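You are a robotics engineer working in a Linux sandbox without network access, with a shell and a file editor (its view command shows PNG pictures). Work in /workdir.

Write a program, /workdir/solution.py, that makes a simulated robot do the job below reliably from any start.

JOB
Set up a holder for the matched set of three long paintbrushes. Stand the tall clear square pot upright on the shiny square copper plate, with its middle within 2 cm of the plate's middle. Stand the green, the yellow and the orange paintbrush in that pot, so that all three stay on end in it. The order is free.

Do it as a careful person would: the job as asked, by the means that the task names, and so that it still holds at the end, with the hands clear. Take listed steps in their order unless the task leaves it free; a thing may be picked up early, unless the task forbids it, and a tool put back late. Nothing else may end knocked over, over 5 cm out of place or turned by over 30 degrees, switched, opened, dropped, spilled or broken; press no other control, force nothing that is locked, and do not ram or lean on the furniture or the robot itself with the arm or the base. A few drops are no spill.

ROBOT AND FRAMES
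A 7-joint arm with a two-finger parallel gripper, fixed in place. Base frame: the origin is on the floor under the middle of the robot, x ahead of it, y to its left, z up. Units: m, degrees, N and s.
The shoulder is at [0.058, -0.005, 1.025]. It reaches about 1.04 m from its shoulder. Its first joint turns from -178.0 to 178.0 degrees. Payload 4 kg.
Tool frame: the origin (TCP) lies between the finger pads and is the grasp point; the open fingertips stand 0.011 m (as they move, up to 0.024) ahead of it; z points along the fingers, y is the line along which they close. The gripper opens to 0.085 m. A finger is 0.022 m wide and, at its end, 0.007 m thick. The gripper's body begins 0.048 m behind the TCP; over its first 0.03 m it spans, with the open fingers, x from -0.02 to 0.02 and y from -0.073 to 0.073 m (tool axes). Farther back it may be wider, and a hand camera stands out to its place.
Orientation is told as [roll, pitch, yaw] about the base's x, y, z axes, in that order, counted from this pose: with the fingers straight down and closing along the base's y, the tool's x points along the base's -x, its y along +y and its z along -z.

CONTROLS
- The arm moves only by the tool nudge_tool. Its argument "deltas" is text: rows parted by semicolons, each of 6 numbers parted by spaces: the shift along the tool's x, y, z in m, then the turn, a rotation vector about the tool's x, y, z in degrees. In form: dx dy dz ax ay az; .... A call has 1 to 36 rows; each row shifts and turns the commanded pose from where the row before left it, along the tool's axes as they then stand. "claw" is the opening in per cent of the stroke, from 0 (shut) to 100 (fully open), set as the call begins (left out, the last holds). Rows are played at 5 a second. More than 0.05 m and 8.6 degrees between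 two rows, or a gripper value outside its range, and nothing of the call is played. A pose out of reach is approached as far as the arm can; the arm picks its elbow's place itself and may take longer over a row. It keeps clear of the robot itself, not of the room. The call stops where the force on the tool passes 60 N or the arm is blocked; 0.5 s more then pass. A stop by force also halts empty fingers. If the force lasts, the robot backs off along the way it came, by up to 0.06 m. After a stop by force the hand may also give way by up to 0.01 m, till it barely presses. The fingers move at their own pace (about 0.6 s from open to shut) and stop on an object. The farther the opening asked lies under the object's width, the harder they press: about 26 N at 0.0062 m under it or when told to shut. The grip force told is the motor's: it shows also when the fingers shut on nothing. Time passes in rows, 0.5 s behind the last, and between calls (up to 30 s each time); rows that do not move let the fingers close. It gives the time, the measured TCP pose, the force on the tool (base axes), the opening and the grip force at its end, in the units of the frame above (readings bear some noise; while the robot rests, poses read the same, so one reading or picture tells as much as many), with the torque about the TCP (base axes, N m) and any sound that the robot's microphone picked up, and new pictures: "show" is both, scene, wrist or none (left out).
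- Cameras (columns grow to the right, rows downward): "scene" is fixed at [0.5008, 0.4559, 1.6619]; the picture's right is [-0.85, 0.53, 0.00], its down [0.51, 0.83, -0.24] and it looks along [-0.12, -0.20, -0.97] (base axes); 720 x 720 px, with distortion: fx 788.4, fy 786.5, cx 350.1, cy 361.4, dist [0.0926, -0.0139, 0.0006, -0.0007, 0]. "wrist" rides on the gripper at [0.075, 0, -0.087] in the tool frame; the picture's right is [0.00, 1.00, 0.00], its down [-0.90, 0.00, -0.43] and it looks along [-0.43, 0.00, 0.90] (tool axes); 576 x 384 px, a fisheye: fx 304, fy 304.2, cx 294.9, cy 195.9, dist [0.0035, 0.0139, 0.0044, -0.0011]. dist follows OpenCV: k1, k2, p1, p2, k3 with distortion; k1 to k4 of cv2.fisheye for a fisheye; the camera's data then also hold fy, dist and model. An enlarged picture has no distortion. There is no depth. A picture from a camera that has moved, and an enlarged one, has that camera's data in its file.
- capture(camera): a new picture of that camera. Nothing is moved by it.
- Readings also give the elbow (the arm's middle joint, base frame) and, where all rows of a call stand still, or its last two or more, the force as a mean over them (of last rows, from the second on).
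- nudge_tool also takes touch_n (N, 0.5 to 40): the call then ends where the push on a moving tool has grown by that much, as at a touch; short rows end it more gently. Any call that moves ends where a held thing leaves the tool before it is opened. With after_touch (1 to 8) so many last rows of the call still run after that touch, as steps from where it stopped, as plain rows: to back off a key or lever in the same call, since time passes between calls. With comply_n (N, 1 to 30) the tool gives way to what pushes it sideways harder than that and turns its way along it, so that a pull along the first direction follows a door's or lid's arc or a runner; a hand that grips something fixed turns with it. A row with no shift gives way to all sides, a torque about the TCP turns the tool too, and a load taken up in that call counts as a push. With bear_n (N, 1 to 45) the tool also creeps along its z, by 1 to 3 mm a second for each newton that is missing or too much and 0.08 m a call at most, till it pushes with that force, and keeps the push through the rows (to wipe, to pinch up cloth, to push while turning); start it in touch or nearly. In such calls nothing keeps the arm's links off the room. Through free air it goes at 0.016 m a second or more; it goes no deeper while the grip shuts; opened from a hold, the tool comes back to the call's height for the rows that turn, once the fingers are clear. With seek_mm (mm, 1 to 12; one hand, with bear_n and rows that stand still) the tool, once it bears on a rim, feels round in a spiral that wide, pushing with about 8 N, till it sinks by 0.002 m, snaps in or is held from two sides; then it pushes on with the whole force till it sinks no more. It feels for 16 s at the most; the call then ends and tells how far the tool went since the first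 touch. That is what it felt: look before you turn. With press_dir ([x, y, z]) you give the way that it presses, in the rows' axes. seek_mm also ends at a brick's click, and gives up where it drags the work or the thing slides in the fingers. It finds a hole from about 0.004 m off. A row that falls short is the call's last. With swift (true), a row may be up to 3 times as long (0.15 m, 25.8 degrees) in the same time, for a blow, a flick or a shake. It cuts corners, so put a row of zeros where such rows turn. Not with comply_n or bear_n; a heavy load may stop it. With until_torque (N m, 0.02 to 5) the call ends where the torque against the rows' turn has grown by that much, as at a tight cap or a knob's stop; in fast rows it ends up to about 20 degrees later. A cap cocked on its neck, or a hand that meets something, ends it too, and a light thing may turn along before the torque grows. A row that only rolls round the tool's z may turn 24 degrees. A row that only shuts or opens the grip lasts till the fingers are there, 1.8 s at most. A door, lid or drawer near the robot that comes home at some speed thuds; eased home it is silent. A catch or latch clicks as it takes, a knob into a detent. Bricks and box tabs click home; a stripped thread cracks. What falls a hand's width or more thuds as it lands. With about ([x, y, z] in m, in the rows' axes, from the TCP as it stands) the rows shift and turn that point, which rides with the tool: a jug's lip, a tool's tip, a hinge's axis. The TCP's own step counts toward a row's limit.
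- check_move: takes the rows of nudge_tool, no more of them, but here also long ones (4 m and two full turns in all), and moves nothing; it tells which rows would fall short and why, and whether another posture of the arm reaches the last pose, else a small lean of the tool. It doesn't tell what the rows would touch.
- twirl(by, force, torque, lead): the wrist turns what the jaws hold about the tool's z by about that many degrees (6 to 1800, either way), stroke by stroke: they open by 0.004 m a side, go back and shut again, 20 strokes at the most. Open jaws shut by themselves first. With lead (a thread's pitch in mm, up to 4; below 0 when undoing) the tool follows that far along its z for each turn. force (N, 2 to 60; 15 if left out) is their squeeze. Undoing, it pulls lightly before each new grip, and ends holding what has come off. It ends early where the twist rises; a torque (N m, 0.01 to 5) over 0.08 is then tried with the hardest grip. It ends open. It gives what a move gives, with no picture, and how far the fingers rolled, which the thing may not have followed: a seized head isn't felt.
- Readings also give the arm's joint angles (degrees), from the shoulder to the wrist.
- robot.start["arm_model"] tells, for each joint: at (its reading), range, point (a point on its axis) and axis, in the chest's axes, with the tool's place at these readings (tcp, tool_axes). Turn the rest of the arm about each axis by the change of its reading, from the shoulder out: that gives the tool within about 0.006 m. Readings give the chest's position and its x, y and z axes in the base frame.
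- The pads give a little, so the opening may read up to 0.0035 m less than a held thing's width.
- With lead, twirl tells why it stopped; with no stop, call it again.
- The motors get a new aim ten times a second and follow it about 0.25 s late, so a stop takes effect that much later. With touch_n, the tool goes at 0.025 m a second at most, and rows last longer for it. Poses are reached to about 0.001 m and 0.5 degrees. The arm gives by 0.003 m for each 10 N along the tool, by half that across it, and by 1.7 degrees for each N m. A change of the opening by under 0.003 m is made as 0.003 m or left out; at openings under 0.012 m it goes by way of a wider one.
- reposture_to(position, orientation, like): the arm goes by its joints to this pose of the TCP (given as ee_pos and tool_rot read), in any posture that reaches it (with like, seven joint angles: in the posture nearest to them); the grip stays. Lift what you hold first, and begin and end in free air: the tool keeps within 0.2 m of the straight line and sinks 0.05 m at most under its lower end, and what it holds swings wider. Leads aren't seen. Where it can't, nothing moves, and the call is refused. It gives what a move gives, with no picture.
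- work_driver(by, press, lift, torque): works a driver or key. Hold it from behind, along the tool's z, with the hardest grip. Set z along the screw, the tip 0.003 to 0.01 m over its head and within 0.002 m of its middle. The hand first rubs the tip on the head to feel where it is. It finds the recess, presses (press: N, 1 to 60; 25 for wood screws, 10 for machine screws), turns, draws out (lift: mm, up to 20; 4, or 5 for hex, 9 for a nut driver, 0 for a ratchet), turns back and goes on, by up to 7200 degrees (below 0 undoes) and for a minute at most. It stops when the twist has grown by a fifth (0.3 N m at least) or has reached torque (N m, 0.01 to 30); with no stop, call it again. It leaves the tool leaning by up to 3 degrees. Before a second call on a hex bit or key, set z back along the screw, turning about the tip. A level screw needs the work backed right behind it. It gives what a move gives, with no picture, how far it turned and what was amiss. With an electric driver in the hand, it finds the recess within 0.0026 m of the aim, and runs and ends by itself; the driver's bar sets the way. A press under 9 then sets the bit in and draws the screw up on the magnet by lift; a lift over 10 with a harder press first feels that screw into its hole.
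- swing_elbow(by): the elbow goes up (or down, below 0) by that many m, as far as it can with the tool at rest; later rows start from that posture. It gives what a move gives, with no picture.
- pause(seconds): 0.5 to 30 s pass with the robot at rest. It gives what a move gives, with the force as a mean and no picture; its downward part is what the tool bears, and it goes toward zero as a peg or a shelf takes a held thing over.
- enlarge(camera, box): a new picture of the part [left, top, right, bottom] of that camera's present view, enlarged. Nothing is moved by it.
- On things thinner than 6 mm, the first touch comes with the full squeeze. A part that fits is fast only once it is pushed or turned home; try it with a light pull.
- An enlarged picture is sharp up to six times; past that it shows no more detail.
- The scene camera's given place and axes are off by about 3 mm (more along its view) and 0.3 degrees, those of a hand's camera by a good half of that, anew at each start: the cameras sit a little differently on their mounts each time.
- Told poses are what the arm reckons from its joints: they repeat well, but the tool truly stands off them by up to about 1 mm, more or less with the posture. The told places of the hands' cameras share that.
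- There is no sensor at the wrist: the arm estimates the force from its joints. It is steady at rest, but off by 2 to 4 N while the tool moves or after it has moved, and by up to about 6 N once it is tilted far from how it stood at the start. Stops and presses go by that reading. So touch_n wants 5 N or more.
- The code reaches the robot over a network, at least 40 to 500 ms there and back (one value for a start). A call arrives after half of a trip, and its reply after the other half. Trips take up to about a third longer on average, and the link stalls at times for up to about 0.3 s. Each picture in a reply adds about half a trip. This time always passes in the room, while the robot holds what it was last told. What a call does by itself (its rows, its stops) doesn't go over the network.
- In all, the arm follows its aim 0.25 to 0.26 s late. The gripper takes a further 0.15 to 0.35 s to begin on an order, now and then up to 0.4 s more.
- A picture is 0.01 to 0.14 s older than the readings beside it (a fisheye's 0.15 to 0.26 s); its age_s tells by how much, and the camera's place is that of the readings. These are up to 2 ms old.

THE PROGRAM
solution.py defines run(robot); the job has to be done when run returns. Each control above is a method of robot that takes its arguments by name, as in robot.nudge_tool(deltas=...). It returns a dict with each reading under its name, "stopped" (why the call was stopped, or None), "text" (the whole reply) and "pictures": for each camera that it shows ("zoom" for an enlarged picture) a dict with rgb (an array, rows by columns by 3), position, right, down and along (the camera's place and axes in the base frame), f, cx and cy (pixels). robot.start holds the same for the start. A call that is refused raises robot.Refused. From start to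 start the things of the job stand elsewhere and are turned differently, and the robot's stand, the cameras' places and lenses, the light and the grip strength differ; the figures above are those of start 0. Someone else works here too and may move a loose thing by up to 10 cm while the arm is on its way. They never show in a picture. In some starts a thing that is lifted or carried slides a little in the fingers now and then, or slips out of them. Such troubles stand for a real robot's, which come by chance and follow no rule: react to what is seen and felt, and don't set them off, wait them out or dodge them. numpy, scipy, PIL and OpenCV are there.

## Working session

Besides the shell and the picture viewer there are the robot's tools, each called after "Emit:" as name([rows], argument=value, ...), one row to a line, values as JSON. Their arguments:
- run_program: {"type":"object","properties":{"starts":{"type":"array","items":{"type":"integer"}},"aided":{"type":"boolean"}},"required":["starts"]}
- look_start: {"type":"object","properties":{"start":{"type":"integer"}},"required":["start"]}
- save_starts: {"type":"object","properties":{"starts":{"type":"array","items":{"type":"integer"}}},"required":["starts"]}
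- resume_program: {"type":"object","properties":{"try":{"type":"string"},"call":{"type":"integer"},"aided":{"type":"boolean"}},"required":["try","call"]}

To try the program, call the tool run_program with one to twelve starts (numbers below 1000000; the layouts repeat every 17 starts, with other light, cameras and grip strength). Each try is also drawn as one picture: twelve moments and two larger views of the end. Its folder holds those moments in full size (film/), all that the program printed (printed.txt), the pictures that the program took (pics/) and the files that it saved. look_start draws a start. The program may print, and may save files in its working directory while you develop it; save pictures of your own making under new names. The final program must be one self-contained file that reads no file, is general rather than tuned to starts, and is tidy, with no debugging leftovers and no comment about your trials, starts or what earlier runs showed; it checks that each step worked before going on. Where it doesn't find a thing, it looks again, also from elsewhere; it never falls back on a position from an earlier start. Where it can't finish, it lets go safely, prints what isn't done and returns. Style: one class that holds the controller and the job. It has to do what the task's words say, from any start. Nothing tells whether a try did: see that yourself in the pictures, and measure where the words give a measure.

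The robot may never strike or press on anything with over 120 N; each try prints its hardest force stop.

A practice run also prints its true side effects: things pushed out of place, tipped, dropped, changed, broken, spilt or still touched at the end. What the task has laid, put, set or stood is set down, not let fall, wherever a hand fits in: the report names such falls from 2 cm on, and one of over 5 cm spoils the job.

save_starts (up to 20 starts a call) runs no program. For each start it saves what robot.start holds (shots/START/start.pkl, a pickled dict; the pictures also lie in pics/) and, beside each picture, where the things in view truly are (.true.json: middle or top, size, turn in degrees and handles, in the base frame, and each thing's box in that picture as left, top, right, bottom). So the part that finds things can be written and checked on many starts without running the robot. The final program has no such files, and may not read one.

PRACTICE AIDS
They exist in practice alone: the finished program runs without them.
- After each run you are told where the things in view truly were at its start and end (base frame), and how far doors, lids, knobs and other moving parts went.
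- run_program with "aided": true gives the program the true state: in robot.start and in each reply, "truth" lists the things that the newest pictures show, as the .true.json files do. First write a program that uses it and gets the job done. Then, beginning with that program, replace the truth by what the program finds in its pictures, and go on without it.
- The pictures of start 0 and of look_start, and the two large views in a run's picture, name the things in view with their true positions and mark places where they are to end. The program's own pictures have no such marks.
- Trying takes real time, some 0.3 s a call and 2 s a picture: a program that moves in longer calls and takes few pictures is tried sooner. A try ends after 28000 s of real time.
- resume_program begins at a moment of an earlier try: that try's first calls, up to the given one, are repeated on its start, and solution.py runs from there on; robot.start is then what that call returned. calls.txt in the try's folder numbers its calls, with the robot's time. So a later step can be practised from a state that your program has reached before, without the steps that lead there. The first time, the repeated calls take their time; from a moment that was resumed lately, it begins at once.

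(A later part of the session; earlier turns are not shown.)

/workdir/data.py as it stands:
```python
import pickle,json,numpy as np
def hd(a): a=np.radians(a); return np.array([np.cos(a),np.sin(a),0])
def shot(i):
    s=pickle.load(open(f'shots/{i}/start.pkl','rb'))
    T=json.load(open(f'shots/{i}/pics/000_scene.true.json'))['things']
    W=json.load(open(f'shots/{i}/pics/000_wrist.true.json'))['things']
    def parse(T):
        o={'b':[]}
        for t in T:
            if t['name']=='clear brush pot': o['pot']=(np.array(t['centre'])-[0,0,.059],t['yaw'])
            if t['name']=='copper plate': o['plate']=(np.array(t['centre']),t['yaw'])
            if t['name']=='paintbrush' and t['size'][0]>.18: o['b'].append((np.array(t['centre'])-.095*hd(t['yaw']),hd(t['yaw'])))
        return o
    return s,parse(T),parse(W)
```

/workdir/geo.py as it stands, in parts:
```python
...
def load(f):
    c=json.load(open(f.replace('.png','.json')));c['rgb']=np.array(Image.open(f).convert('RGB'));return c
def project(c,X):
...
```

View /workdir/v/a.png

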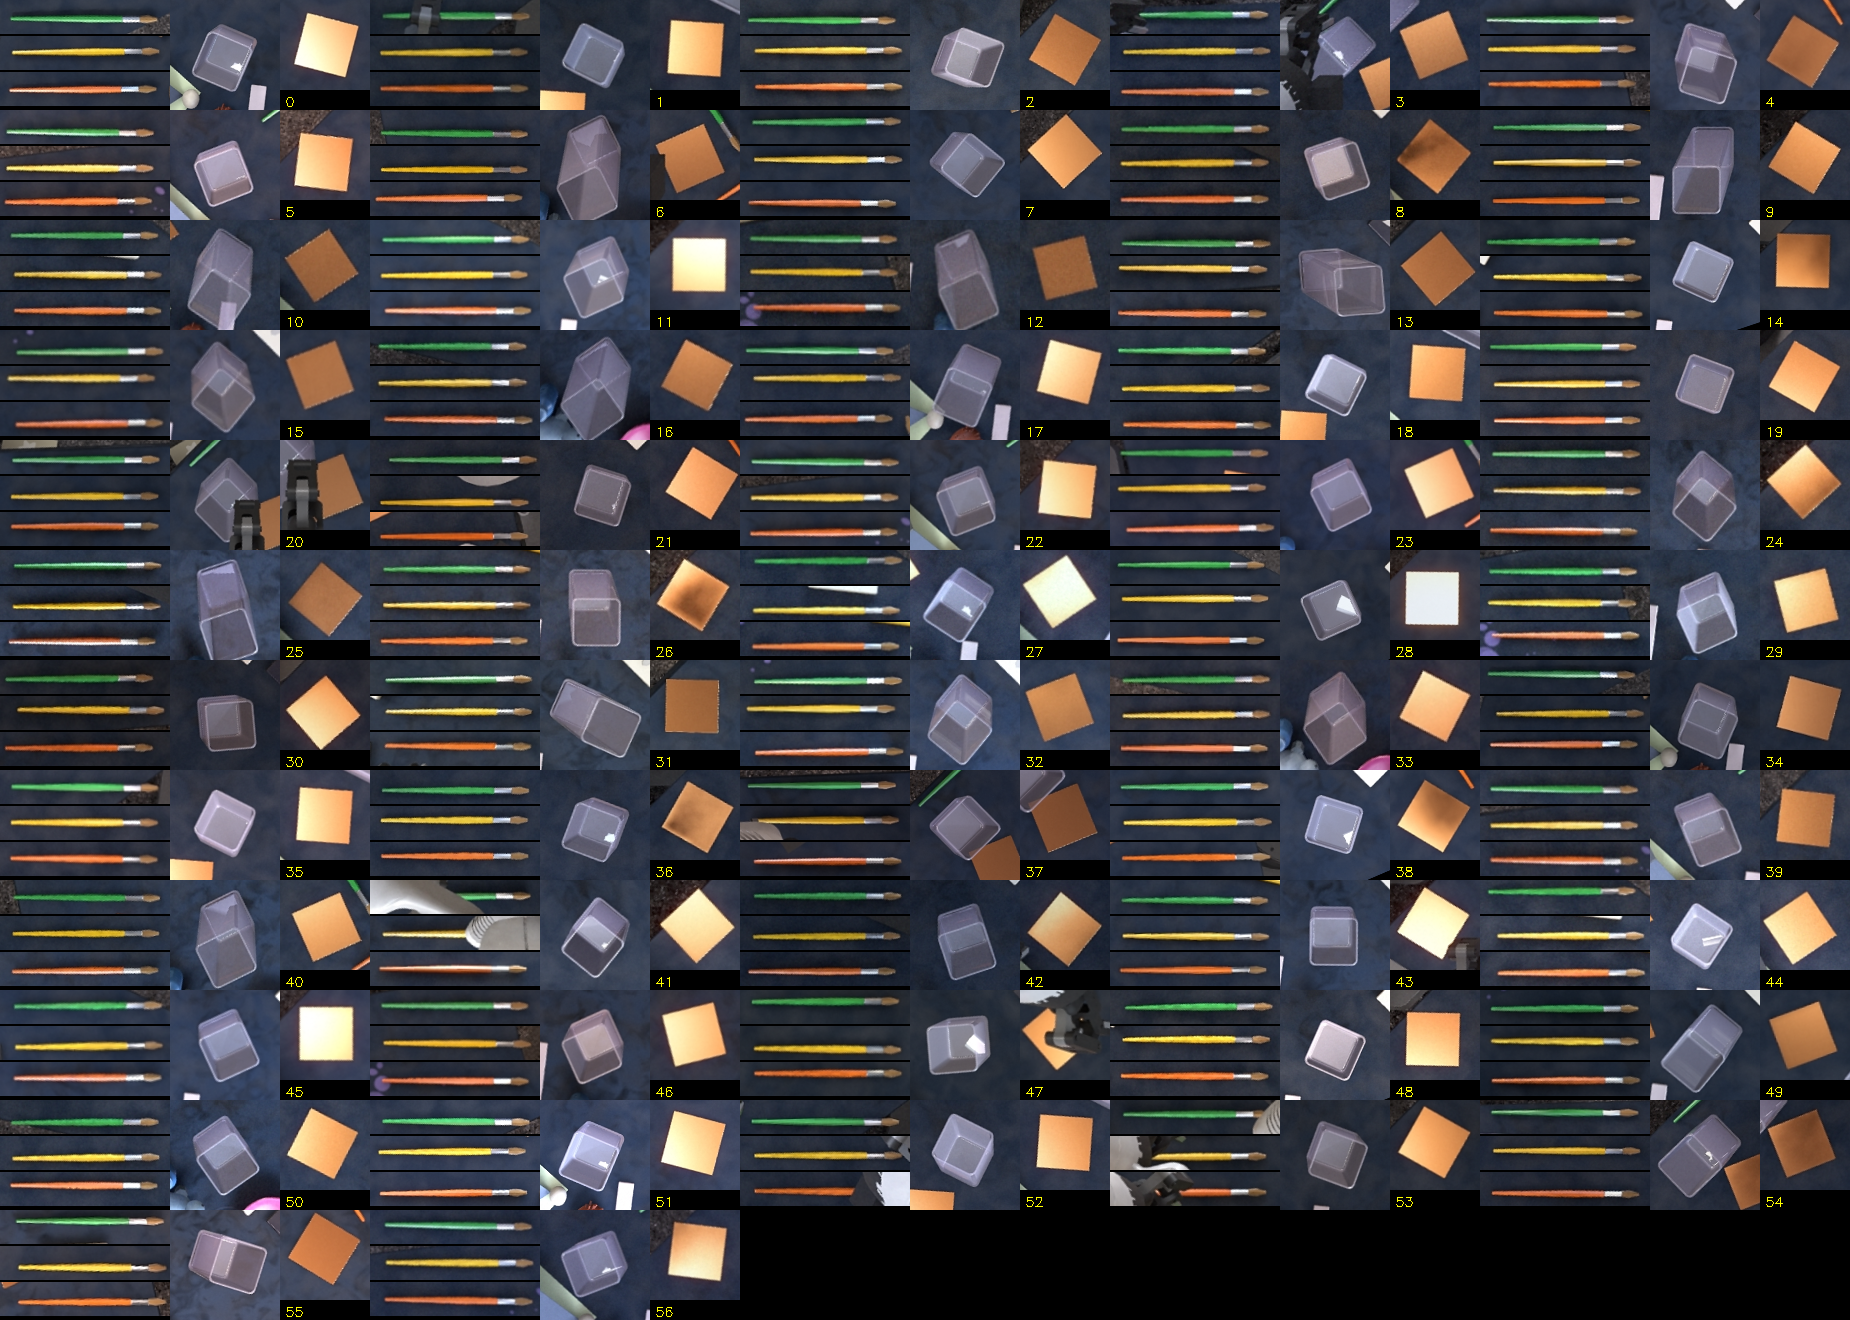

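```bash
cd /workdir; python3 - <<'EOF'
from data import *; from geo import *
np.set_printoptions(precision=1,suppress=True,linewidth=200)
for f,cen,yaw in [('runs/002_start0/pics/006_zoom.png',[0.644,0.294,.725],131),('runs/003_start0/pics/010_wrist.png',[0.486,0.341,.725],26)]:
    c=load(f);u=hd(yaw);v=hd(yaw+90);res=.0001
    a,b=np.meshgrid(np.arange(-.12,.12,res),np.arange(-.02,.02,res))
    uv=project(c,np.array(cen)+a[...,None]*u+b[...,None]*v).astype('f4');im=cv2.remap(c['rgb'],uv[...,0],uv[...,1],1).astype(float)
    m=(im[...,0]-im[...,2]>25)|(im[...,0]>150)
    cols=np.where(m[100:300].sum(0)>10)[0];s0=cols[0];print('len',(cols[-1]-s0)/10, 'start',s0/10-120)
    print([(s,m[100:300,s0+s*10].sum()/10) for s in [1,3,10,20,40,60,80,90,100,110,120,130,140,145,150,160,165,168,172,176,180,185,188] if s0+s*10<2400])
    w=((im[...,0]-im[...,2]>40)[100:300].sum(0)>20);print('borders',(np.where(np.diff(w.astype(int)))[0]-s0)/10)
# colours
import collections
C=collections.defaultdict(list)
for i in range(57):
    s,T,W=shot(i)
    for cam,TT in (('scene',T),('wrist',W)):
        c=s['pictures'][cam];rgb=c['rgb'];hsv=cv2.cvtColor(rgb.astype('f4')/255,cv2.COLOR_RGB2HSV)
        for k,(f,d) in enumerate(T['b']):
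            v=np.array([-d[1],d[0],0])
            for name,ss in ((k,np.arange(.04,.125,.005)),('tip',np.array([.175]))):
                P=f+ss[:,None,None]*d+np.arange(-.015,.015,.001)[None,:,None]*v
                uv=project(c,P).round().astype(int)
                if uv.min()<0 or uv[...,0].max()>=rgb.shape[1] or uv[...,1].max()>=rgb.shape[0]: continue
                h=hsv[uv[...,1],uv[...,0]].reshape(-1,3);ch=h[:,1]*h[:,2];sel=ch>=np.percentile(ch,85)
                med=np.median(h[sel],0)
                if med[1]*med[2]>.15 and med[0]<180: C[cam,name].append(med*[1,100,100])
        uv=project(c,T['plate'][0]).round().astype(int)
        if 0<uv[0]<rgb.shape[1] and 0<uv[1]<rgb.shape[0] and rgb[uv[1],uv[0],0]>100: C[cam,'plate'].append(hsv[uv[1],uv[0]]*[1,100,100])
for k,v in C.items(): print(k,len(v),np.percentile(v,[0,5,50,95,100],axis=0).T.round().astype(int).tolist())
EOF
```

```text
len 191.1 start -98.1
[(1, np.float64(4.5)), (3, np.float64(5.1)), (10, np.float64(5.6)), (20, np.float64(6.1)), (40, np.float64(7.0)), (60, np.float64(7.9)), (80, np.float64(8.7)), (90, np.float64(9.2)), (100, np.float64(9.6)), (110, np.float64(9.7)), (120, np.float64(9.5)), (130, np.float64(9.1)), (140, np.float64(8.8)), (145, np.float64(8.7)), (150, np.float64(6.1)), (160, np.float64(6.0)), (165, np.float64(6.0)), (168, np.float64(1.8)), (172, np.float64(8.0)), (176, np.float64(9.1)), (180, np.float64(8.7)), (185, np.float64(6.6)), (188, np.float64(5.1))]
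borders [  0.1 145.8 168.3 190.9]
len 216.7 start -120.0
[(1, np.float64(10.9)), (3, np.float64(10.3)), (10, np.float64(10.0)), (20, np.float64(0.0)), (40, np.float64(7.0)), (60, np.float64(7.6)), (80, np.float64(8.7)), (90, np.float64(9.1)), (100, np.float64(9.6)), (110, np.float64(10.1)), (120, np.float64(10.4)), (130, np.float64(10.6)), (140, np.float64(10.3)), (145, np.float64(10.2)), (150, np.float64(10.0)), (160, np.float64(9.8)), (165, np.float64(9.6)), (168, np.float64(9.5)), (172, np.float64(7.7)), (176, np.float64(6.2)), (180, np.float64(5.4)), (185, np.float64(4.6)), (188, np.float64(4.5))]
borders [  1.5   1.6   1.8   1.9   2.    3.6   8.7  27.3 171.6 194.  216.1]
('scene', 0) 56 [[123, 125, 132, 138, 143], [36, 38, 53, 59, 61], [51, 55, 64, 80, 87]]
('scene', 'tip') 160 [[22, 27, 31, 33, 35], [27, 35, 47, 53, 56], [36, 45, 58, 71, 80]]
('scene', 1) 57 [[42, 42, 46, 50, 52], [53, 58, 69, 79, 90], [71, 78, 92, 100, 100]]
('scene', 2) 57 [[17, 17, 20, 23, 25], [52, 58, 69, 80, 85], [63, 70, 87, 99, 100]]
('scene', 'plate') 56 [[21, 23, 27, 60, 207], [4, 12, 57, 64, 68], [48, 59, 95, 100, 100]]
('wrist', 0) 45 [[114, 122, 131, 136, 144], [33, 36, 49, 57, 58], [42, 48, 64, 87, 100]]
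('wrist', 'tip') 122 [[25, 27, 30, 33, 35], [30, 35, 45, 54, 56], [38, 42, 60, 81, 87]]
('wrist', 1) 49 [[39, 42, 46, 52, 53], [42, 51, 68, 78, 79], [39, 61, 87, 98, 100]]
('wrist', 2) 50 [[17, 18, 21, 24, 25], [53, 58, 72, 79, 84], [53, 64, 82, 95, 98]]
('wrist', 'plate') 35 [[0, 20, 24, 28, 313], [3, 10, 55, 64, 69], [40, 41, 60, 85, 100]]
```

```bash
cd /workdir && ls && cat proto.py && cat geo.py data.py mont.py
```

```text
data.py
geo.py
kin.py
mont.py
pics
proto.py
runs
shots
solution.py
start0
v
import itertools
import numpy as np
from scipy.spatial.transform import Rotation as Rot

UP = np.array([0., 0., 1.])
TABLE = 0.72
POT_W, POT_H, POT_FLOOR = 0.066, 0.118, 0.004
BRUSH_L = 0.19

def heading(a):
    a = np.radians(a)
    return np.stack([np.cos(a), np.sin(a), np.zeros_like(a)], -1)
def azimuth(v): return np.degrees(np.arctan2(v[1], v[0]))
def wrap(a, period=360): return (a + period / 2) % period - period / 2
def unit(v): return v / np.linalg.norm(v, axis=-1, keepdims=True)
def attitude(yaw, tilt=0, roll=0):
    return Rot.from_euler('ZYX', [yaw, -tilt, roll], degrees=True).as_matrix() * [1, -1, -1]
def angles(R):
    a = Rot.from_matrix(R * [1, -1, -1]).as_euler('ZYX', degrees=True)
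    return a * [1, -1, 1]

class Dropped(Exception): pass

class Job:
    def __init__(self, robot):
        self.robot = robot
        s = robot.start
        m = s['arm_model']; C = np.array(s['chest axes']).T; o = np.array(s['chest position'])
        self.q_ref = np.array(m['at']); self.q_lo, self.q_hi = np.array(m['range']).T
        self.pivots = np.array(m['point']) @ C.T + o
        self.axes = unit(np.array(m['axis']) @ C.T)
        self.tcp_ref = C @ np.array(m['tcp']) + o
        self.R_ref = Rot.from_matrix(C @ np.array(m['tool_axes']).T).as_matrix()
        self.shoulder = self.pivots[1]
        self.take(s); self.aim = self.p, self.R

    def take(self, r):
        self.last = r
        self.p = np.array(r['ee_pos'])
        self.R = Rot.from_euler('xyz', r['tool_rot'], degrees=True).as_matrix() * [-1, 1, -1]
        self.q = np.array(r['joint angles']); self.width = r['gripper_width']
        return r

    def forward(self, q):
        R, t, P, A = np.tile(np.eye(3), (len(q), 1, 1)), np.zeros((len(q), 3)), [], []
        for j in range(7):
            P.append(R @ self.pivots[j] + t); A.append(R @ self.axes[j])
            R = R @ Rot.from_rotvec(np.radians(q[:, j:j+1] - self.q_ref[j]) * self.axes[j]).as_matrix()
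            t = P[-1] - R @ self.pivots[j]
        return R @ self.tcp_ref + t, R @ self.R_ref, np.stack(P, 1), np.stack(A, 1)

    def posture(self, p, R):
        az = azimuth(p - self.shoulder); rel = wrap(angles(R)[0] - az)
        lo, hi = self.q_lo + 6, self.q_hi - 6
        lo[1], hi[1], lo[3] = -10, 85, 14
        q = np.array([[az + s, 45, 1.4 * s, 75, 0, 55, r] for s in (0, -35, 35) for r in (rel, rel - 360 * np.sign(rel))], float)
        for _ in range(40):
            q = np.clip(q, lo, hi)
            pp, RR, P, A = self.forward(q)
            e = np.hstack([p - pp, 0.3 * Rot.from_matrix(R @ RR.transpose(0, 2, 1)).as_rotvec()])
            Jt = np.concatenate([np.cross(A, pp[:, None] - P), 0.3 * A], 2)
            d = np.degrees(Jt @ np.linalg.solve(Jt.transpose(0, 2, 1) @ Jt + 2e-4 * np.eye(6), e[..., None]))[..., 0]
            Jt = Jt * (((q + d > lo) & (q + d < hi)) | ((q > lo) & (q < hi)))[..., None]
            d = np.degrees(Jt @ np.linalg.solve(Jt.transpose(0, 2, 1) @ Jt + 2e-4 * np.eye(6), e[..., None]))[..., 0]
            q = q + d * np.minimum(1, 20 / (np.abs(d).max(1, keepdims=True) + 1e-9))
        q = np.clip(q, lo, hi)[np.linalg.norm(e, axis=1) < 5e-4]
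        if not len(q): return None
        return q[np.argmin(np.abs(q[:, 2]) + 0.3 * np.abs(q[:, 6]) + 0.3 * np.abs(q[:, 4]))]

    def rows(self, path, step, turn):
        (p, R), out = self.aim, []
        for p1, R1 in path:
            w = Rot.from_matrix(R.T @ R1).as_rotvec()
            n = int(max(1, np.ceil(np.linalg.norm(p1 - p) / step), np.ceil(np.degrees(np.linalg.norm(w)) / turn)))
            for i in range(n):
                Ri = R @ Rot.from_rotvec(w * i / n).as_matrix()
                out.append(' '.join('%.6f' % v for v in [*(Ri.T @ (p1 - p) / n), *np.degrees(w / n)]))
            p, R = p1, R1
        return out

    def reachable(self, path):
        r = self.robot.check_move(deltas='; '.join(self.rows(path, 0.15, 40)))
        if 'would fall short' in r: print('   short:', r['text'][:200])
        return 'would fall short' not in r

    def move(self, path, step=0.04, turn=7, **kw):
        rows = self.rows(path, step, turn)
        for i in range(0, len(rows), 36):
            r = self.take(self.robot.nudge_tool(deltas='; '.join(rows[i:i + 36]), **kw))
            if r['stopped']:
                print('   STOP', r['stopped'][:150], self.p, self.width)
                self.aim = self.p, self.R
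                return r['stopped']
        self.aim = path[-1]
        e = np.linalg.norm(self.p - self.aim[0]), np.degrees(Rot.from_matrix(self.R.T @ self.aim[1]).magnitude())
        if e[0] > 0.0025 or e[1] > 1.2:
            print('   off', e, self.q); self.aim = self.p, self.R

    def grip(self, width):
        self.take(self.robot.nudge_tool(deltas='0 0 0 0 0 0; 0 0 0 0 0 0', claw=float(np.clip(width / 0.00085, 0, 100))))

    def repost(self, p, R):
        q = self.posture(p, R)
        e = Rot.from_matrix(R * [-1, 1, -1]).as_euler('xyz', degrees=True)
        self.take(self.robot.reposture_to(position=list(p), orientation=list(e), like=list(q)))
        self.aim = p, R
        print('   repost', q.round(), self.q)

    def sweep(self, a, b, other=False):
        (p0, R0), (p1, R1) = a, b
        e0, e1 = angles(R0), angles(R1)
        az0, az1 = azimuth(p0 - self.shoulder), azimuth(p1 - self.shoulder)
        rel0 = self.q[6] + wrap(e0[0] - az0 - self.q[6]) if abs(self.q[6]) > 90 else wrap(e0[0] - az0)
        rel1 = wrap(e1[0] - az1)
        if other: rel1 -= 360 * np.sign(rel1)
        e0[0], e1[0] = az0 + rel0, az1 + rel1
        n = int(max(1, np.ceil(np.abs(e1 - e0).max() / 28)))
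        return [(p0 + (p1 - p0) * t, attitude(*(e0 + (e1 - e0) * t))) for t in np.arange(1, n + 1) / n]

    def aloft(self, p, R, z):
        p = np.array([p[0], p[1], max(z, p[2])])
        for _ in range(20):
            if np.linalg.norm(p - 0.31 * R[:, 2] - self.shoulder) < 0.70: break
            p = p - 0.01 * heading(azimuth(p - self.shoulder))
        return p, R

    def travel(self, goal, then=(), z=0.95, **kw):
        a, b = self.aloft(*self.aim, z), self.aloft(*goal, z)
        for other in (False, True):
            path = [a] + self.sweep(a, b, other) + [goal]
            if self.reachable(path + list(then)):
                return self.move(path, **kw)
        self.move([self.aloft(*a, 1.0)]); self.repost(*self.aloft(*b, 1.0))
        return self.move([b, goal], **kw)

    def clearance(self, p, R, width, pts):
        h = width / 2
        boxes = np.array([[-.011, .011, h, h + .007, -.014, .024], [-.011, .011, h, h + .013, -.014, .019],
                          [-.014, .014, h, min(h + .040, .073), -.036, -.012], [-.020, .020, h, .073, -.096, -.034],
                          [-.020, .020, -1, .045, -.1, -.048], [-.039, .039, -1, .039, -.32, -.099],
                          [-.055, 0, -1, .025, -.124, -.084], [.066, .101, -1, .015, -.118, -.082],
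                          [0, .082, -1, .048, -.175, -.112]])
        t = (pts - p) @ R; t[:, 1] = np.abs(t[:, 1])
        d = np.maximum(boxes[:, 0::2] - t[:, None], t[:, None] - boxes[:, 1::2])
        return np.linalg.norm(np.maximum(d, 0), axis=2).min()

    def pot_points(self, c, yaw):
        s = np.linspace(-1, 1, 9) * POT_W / 2; e = np.full(9, POT_W / 2)
        ring = np.vstack([np.c_[s, e], np.c_[s, -e], np.c_[e, s], np.c_[-e, s]]) @ heading(np.array([yaw, yaw + 90]))
        return np.vstack([ring + c + UP * z for z in np.linspace(0, POT_H, 12)])

    # ---- truth
    def truth(self, look=False):
        if look: self.last = {**self.last, **self.robot.capture(camera='scene')}
        T = self.last['truth']; out = {'b': []}
        for t in T:
            if t['name'] == 'clear brush pot': out['pot'] = (np.array(t['centre']) - UP * POT_H / 2, t['yaw'], t['tilt'])
            if t['name'] == 'copper plate': out['plate'] = (np.array(t['centre']) + UP * .001, t['yaw'])
            if t['name'] == 'paintbrush':
                el = np.radians(t['tilt']); d = heading(t['yaw']) * np.cos(el) + UP * np.sin(el)
                out['b'].append((np.array(t['centre']) - d * BRUSH_L / 2, d))
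        return out

    def log(self, tag, k=None):
        T = self.truth()
        if k is None:
            c, yaw, tilt = T['pot']; print('  ', tag, 't', self.last['time_s'], 'pot in hand', ((c - self.p) @ self.R * 1000).round(), 'yaw', wrap(yaw - angles(self.R)[0], 90).round(), 'tilt', tilt, 'w', self.width, self.last['grip_force'])
        elif len(T['b']) == 3:
            f, d = T['b'][k]; dt = d @ self.R
            print('  ', tag, 't', self.last['time_s'], 'mid in hand', ((f + d * .095 - self.p) @ self.R * 1000).round(), 'ang', np.degrees(np.arctan2(dt[2], dt[0])).round(), np.degrees(dt[1]).round(), 'w', self.width, self.last['grip_force'])

    def park(self):
        self.travel((0.42 * heading(-10) + UP * 1.03, attitude(40)))

    def move_pot(self, T):
        c, yaw, _ = T['pot']; plate = T['plate'][0]
        g = c + UP * (POT_H - 0.016); az = azimuth(g - self.shoulder)
        opts = sorted(itertools.product(yaw + 90 * np.arange(4), (0, 12, 24, 34)), key=lambda o: abs(wrap(o[0] - az)) / 4 + o[1])
        for y, tilt in opts:
            R = attitude(y, tilt)
            if self.posture(g, R) is not None and self.posture(g + UP * .07, R) is not None: break
        print(' pot grasp', wrap(y - az).round(), tilt)
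        self.grip(0.085)
        self.travel((g + UP * .07, R), [(g, R)])
        if np.linalg.norm(self.truth()['pot'][0] - c) > .003: print(' MOVED pot (hover)', self.last['time_s']); return
        self.move([(g, R)], step=0.015)
        if np.linalg.norm(self.truth()['pot'][0] - c) > .003: print(' MOVED pot (down)'); self.move([(g + UP * .07, R)]); return
        self.grip(0.056); self.log('gripped')
        r = np.linalg.norm((plate - self.shoulder)[:2])
        psi = azimuth(plate - self.shoulder) + np.degrees(np.arccos(np.clip((r * r + .27 ** 2 - .5 ** 2) / (2 * r * .27), -1, 1)))
        R2 = attitude(y + wrap(psi - y, 90), tilt)
        g2 = plate + UP * (POT_H - 0.016)
        for tag, path, kw in [('lift', [(g + UP * .022, R)], dict(step=.008)), ('carry', [(g2 + UP * .02, R2)], dict(step=.02)), ('down', [(g2 - UP * .006, R2)], dict(step=.0015, touch_n=7))]:
            s = self.move(path, **kw); self.log(tag)
            if self.width < .05: print(' POT LOST'); break
        self.grip(0.085)
        self.move([(self.aim[0] + UP * .07, self.aim[1])], step=.02)

    def stand_brush(self, T, k, standing):
        foot, d = T['b'][k]; c, yaw, _ = T['pot']
        d = unit(d * [1, 1, 0]); foot = foot * [1, 1, 0] + UP * (TABLE + .005)
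        obst = np.vstack([self.pot_points(c, yaw)] + [f + dd * np.linspace(0, BRUSH_L, 30)[:, None] for f, dd in standing])
        best = None
        for s, tilt in sorted(itertools.product((.153, .145, .137), (0, -10, -20, 8, 15)), key=lambda o: abs(o[1] + 4) + (.153 - o[0]) * 1000):
            R = attitude(azimuth(d), tilt)
            g = foot + d * s - R[:, 2] * 0.0205 + UP * (0.0002 + .011 * abs(np.sin(np.radians(tilt))))
            cl = min(self.clearance(g + UP * h, R, .022, obst) for h in (0, .03, .06, .09, .12))
            if cl > .008 and self.posture(g, R) is not None and self.posture(g + UP * .05, R) is not None:
                best = g, R; break
        if best is None: print(' NO GRASP', k); return False
        print(' brush', k, 'grasp', s, tilt, round(cl, 3))
        self.grip(0.022)
        self.travel((g + UP * .05, R), [(g, R)])
        if np.linalg.norm((self.truth()['b'][k][0] - foot)[:2]) > .003: print(' MOVED brush (hover)', self.last['time_s']); return True
        self.move([(g + UP * .01, R)], step=0.015); self.move([(g, R)], step=0.003, touch_n=10)
        if np.linalg.norm((self.truth()['b'][k][0] - foot)[:2]) > .003: print(' MOVED brush (down)'); return True
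        self.grip(0); self.log('gripped', k)
        fh, dh = (foot - self.p) @ self.R, d @ self.R
        r = np.linalg.norm((c - self.shoulder)[:2])
        psi = azimuth(c - self.shoulder) + np.degrees(np.arccos(np.clip((r * r + .27 ** 2 - .5 ** 2) / (2 * r * .27), -1, 1)))
        psi += wrap(yaw - psi, 90); u, v = heading(psi), heading(psi + 90)
        vf, vr = [(.014, .020), (-.014, -.020), (0, 0)][len(standing)]
        f1 = c + UP * POT_FLOOR - u * .021 + v * vf; r1 = c + UP * POT_H + u * .019 + v * vr
        a = unit(r1 - f1); y = unit(np.cross(a, u)) * -1
        Rw = np.c_[a, y, np.cross(a, y)]; yh = np.array([0, 1., 0]); Rh = np.c_[dh, yh, np.cross(dh, yh)]
        R2 = Rot.from_matrix(Rw @ Rh.T).as_matrix()
        end = f1 - R2 @ fh; entry = c + UP * (POT_H + .015) + v * vf * .3 - R2 @ fh
        print('   insert', angles(R2).round(), self.posture(end, R2))
        lift = (g + UP * .05, R)
        steps = [('lift', lambda: self.move([lift], step=.015)), ('up', lambda: self.move([self.aloft(*lift, 1.02)], step=.03)),
                 ('carry', lambda: self.travel((entry, R2), [(end, R2)], z=1.02, step=.03)),
                 ('in', lambda: self.move([(end + UP * .01, R2)], step=.01)), ('down', lambda: self.move([(end, R2)], step=.002, touch_n=7))]
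        for tag, f in steps:
            f(); self.log(tag, k)
            if self.width < .003: print(' BRUSH LOST'); return True
        print('   q', self.q)
        self.grip(0.02)
        self.move([(self.aim[0] - R2[:, 2] * .05, R2)], step=.015)
        return True

    def run(self):
        self.repost(0.42 * heading(-10) + UP * 1.03, attitude(40))
        for it in range(9):
            if it: self.park()
            T = self.truth(True)
            c, yaw, tilt = T['pot']
            print('state t', self.last['time_s'], 'pot', c, yaw, tilt, 'plate', T['plate'][0])
            F = heading(np.array([yaw, yaw + 90]))
            inside = [d[2] > .6 for f, d in T['b']]
            for (f, d), i in zip(T['b'], inside):
                if i: print('    in pot: foot', (F @ (f - c) * 1000).round(), 'rim', (F @ (f + d * .114 / d[2] - c) * 1000).round())
                else: print('    lying', (f + d * .095).round(3), azimuth(d).round())
            if tilt > 20 or len(T['b']) < 3: return
            if np.linalg.norm((c - T['plate'][0])[:2]) > .012: self.move_pot(T); continue
            todo = [k for k in range(3) if not inside[k]]
            if not todo: print('DONE'); return
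            todo.sort(key=lambda k: np.linalg.norm(T['b'][k][0] + .15 * T['b'][k][1] - c))
            if not any(self.stand_brush(T, k, [b for b, i in zip(T['b'], inside) if i]) for k in todo): return

def run(robot):
    np.set_printoptions(precision=3, suppress=True)
    Job(robot).run()
import json,numpy as np,cv2
from PIL import Image
def load(f):
    c=json.load(open(f.replace('.png','.json')));c['rgb']=np.array(Image.open(f).convert('RGB'));return c
def project(c,X):
    M=np.array([c['right'],c['down'],c['along']]);Y=(np.asarray(X)-c['position'])@M.T
    x,y,z=Y[...,0],Y[...,1],Y[...,2];m=c.get('model');d=c.get('dist')
    if m=='fisheye':
        r=np.hypot(x,y)+1e-12;t=np.arctan2(r,z);t2=t*t;k=t*(1+t2*(d[0]+t2*(d[1]+t2*(d[2]+t2*d[3]))))/r;u,v=x*k,y*k
    else:
        u,v=x/z,y/z
        if d is not None:
            r2=u*u+v*v;k=1+r2*(d[0]+r2*(d[1]+r2*d[4]));u,v=u*k+2*d[2]*u*v+d[3]*(r2+2*u*u),v*k+d[2]*(r2+2*v*v)+2*d[3]*u*v
    return np.stack([u*c['f']+c['cx'],v*c.get('fy',c['f'])+c['cy']],-1)
import pickle,json,numpy as np
def hd(a): a=np.radians(a); return np.array([np.cos(a),np.sin(a),0])
def shot(i):
    s=pickle.load(open(f'shots/{i}/start.pkl','rb'))
    T=json.load(open(f'shots/{i}/pics/000_scene.true.json'))['things']
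    W=json.load(open(f'shots/{i}/pics/000_wrist.true.json'))['things']
    def parse(T):
        o={'b':[]}
        for t in T:
            if t['name']=='clear brush pot': o['pot']=(np.array(t['centre'])-[0,0,.059],t['yaw'])
            if t['name']=='copper plate': o['plate']=(np.array(t['centre']),t['yaw'])
            if t['name']=='paintbrush' and t['size'][0]>.18: o['b'].append((np.array(t['centre'])-.095*hd(t['yaw']),hd(t['yaw'])))
        return o
    return s,parse(T),parse(W)
import sys
from PIL import Image, ImageDraw
def mont(out,files,cols=3,w=480):
    ims=[Image.open(f).convert('RGB') for f in files]
    ims=[i.resize((w,int(i.height*w/i.width)),Image.LANCZOS) for i in ims]
    rows=[ims[k:k+cols] for k in range(0,len(ims),cols)]
    H=sum(max(i.height for i in r) for r in rows)
    M=Image.new('RGB',(w*min(cols,len(ims)),H));y=0;n=0
    for r in rows:
        for k,i in enumerate(r):
            M.paste(i,(k*w,y));ImageDraw.Draw(M).text((k*w+3,y+3),'/'.join(files[n].split('/')[-3:]),fill=(255,255,0));n+=1
        y+=max(i.height for i in r)
    M.save(out)
if __name__=='__main__': mont(sys.argv[1],sys.argv[4:],int(sys.argv[2]),int(sys.argv[3]))
```

View /workdir/start0/pics/000_scene.png

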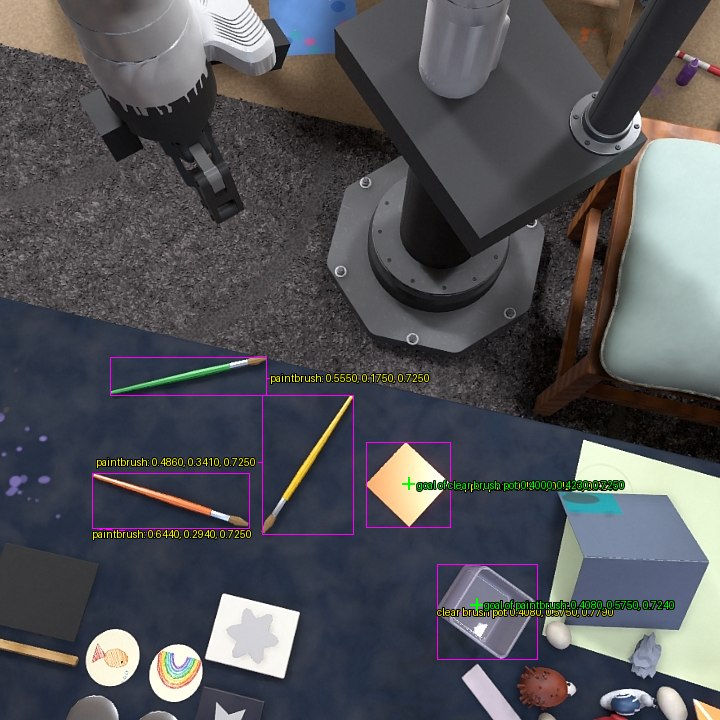

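View /workdir/start0/pics/000_wrist.png

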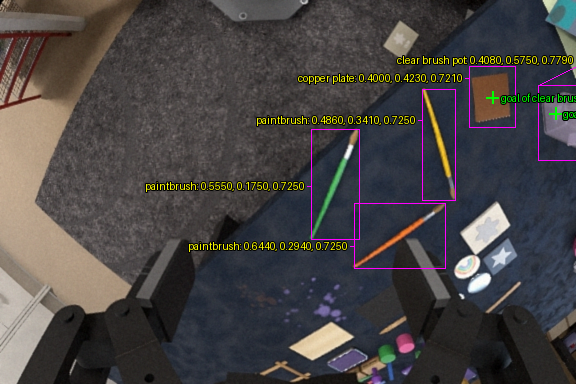

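```bash
cd /workdir && python3 mont.py v/m1.png 4 480 $(for i in 1 2 3 4 5 6 7 8 9 10 11 12; do echo shots/$i/pics/000_scene.png; done) && ls runs runs/003_start0/pics runs/004*/pics runs/008*/pics | head -120
```

```text
runs:
002_start0
003_start0
004_start0
005_start0
006_start0
007_start1
007_start10
007_start11
007_start12
007_start2
007_start3
007_start4
007_start5
007_start6
007_start7
007_start8
007_start9
008_start3

runs/003_start0/pics:
000_scene.json
000_scene.png
000_wrist.json
000_wrist.png
004_zoom.json
004_zoom.png
007_zoom.json
007_zoom.png
010_wrist.json
010_wrist.png
011_wrist.json
011_wrist.png
015_scene.json
015_scene.png
015_wrist.json
015_wrist.png
016_scene.json
016_scene.png
016_wrist.json
016_wrist.png
017_scene.json
017_scene.png
017_wrist.json
017_wrist.png
018_scene.json
018_scene.png
018_wrist.json
018_wrist.png
019_scene.json
019_scene.png
019_wrist.json
019_wrist.png

runs/004_start0/pics:
000_scene.json
000_scene.png
000_wrist.json
000_wrist.png
004_zoom.json
004_zoom.png
007_zoom.json
007_zoom.png
010_wrist.json
010_wrist.png
011_wrist.json
011_wrist.png
012_wrist.json
012_wrist.png
013_wrist.json
013_wrist.png
014_scene.json
014_scene.png
014_wrist.json
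014_wrist.png
016_wrist.json
016_wrist.png
017_wrist.json
017_wrist.png
019_scene.json
019_scene.png
019_wrist.json
019_wrist.png
020_scene.json
020_scene.png
020_wrist.json
020_wrist.png
021_zoom.json
021_zoom.png

runs/008_start3/pics:
075_scene.json
075_scene.png
076_scene.json
076_scene.png
076_wrist.json
076_wrist.png
077_scene.json
077_scene.png
077_wrist.json
077_wrist.png
078_scene.json
078_scene.png
078_wrist.json
078_wrist.png
079_scene.json
079_scene.png
079_wrist.json
079_wrist.png
080_scene.json
080_scene.png
080_wrist.json
080_wrist.png
081_scene.json
081_scene.png
081_wrist.json
081_wrist.png
082_scene.json
082_scene.png
082_wrist.json
```

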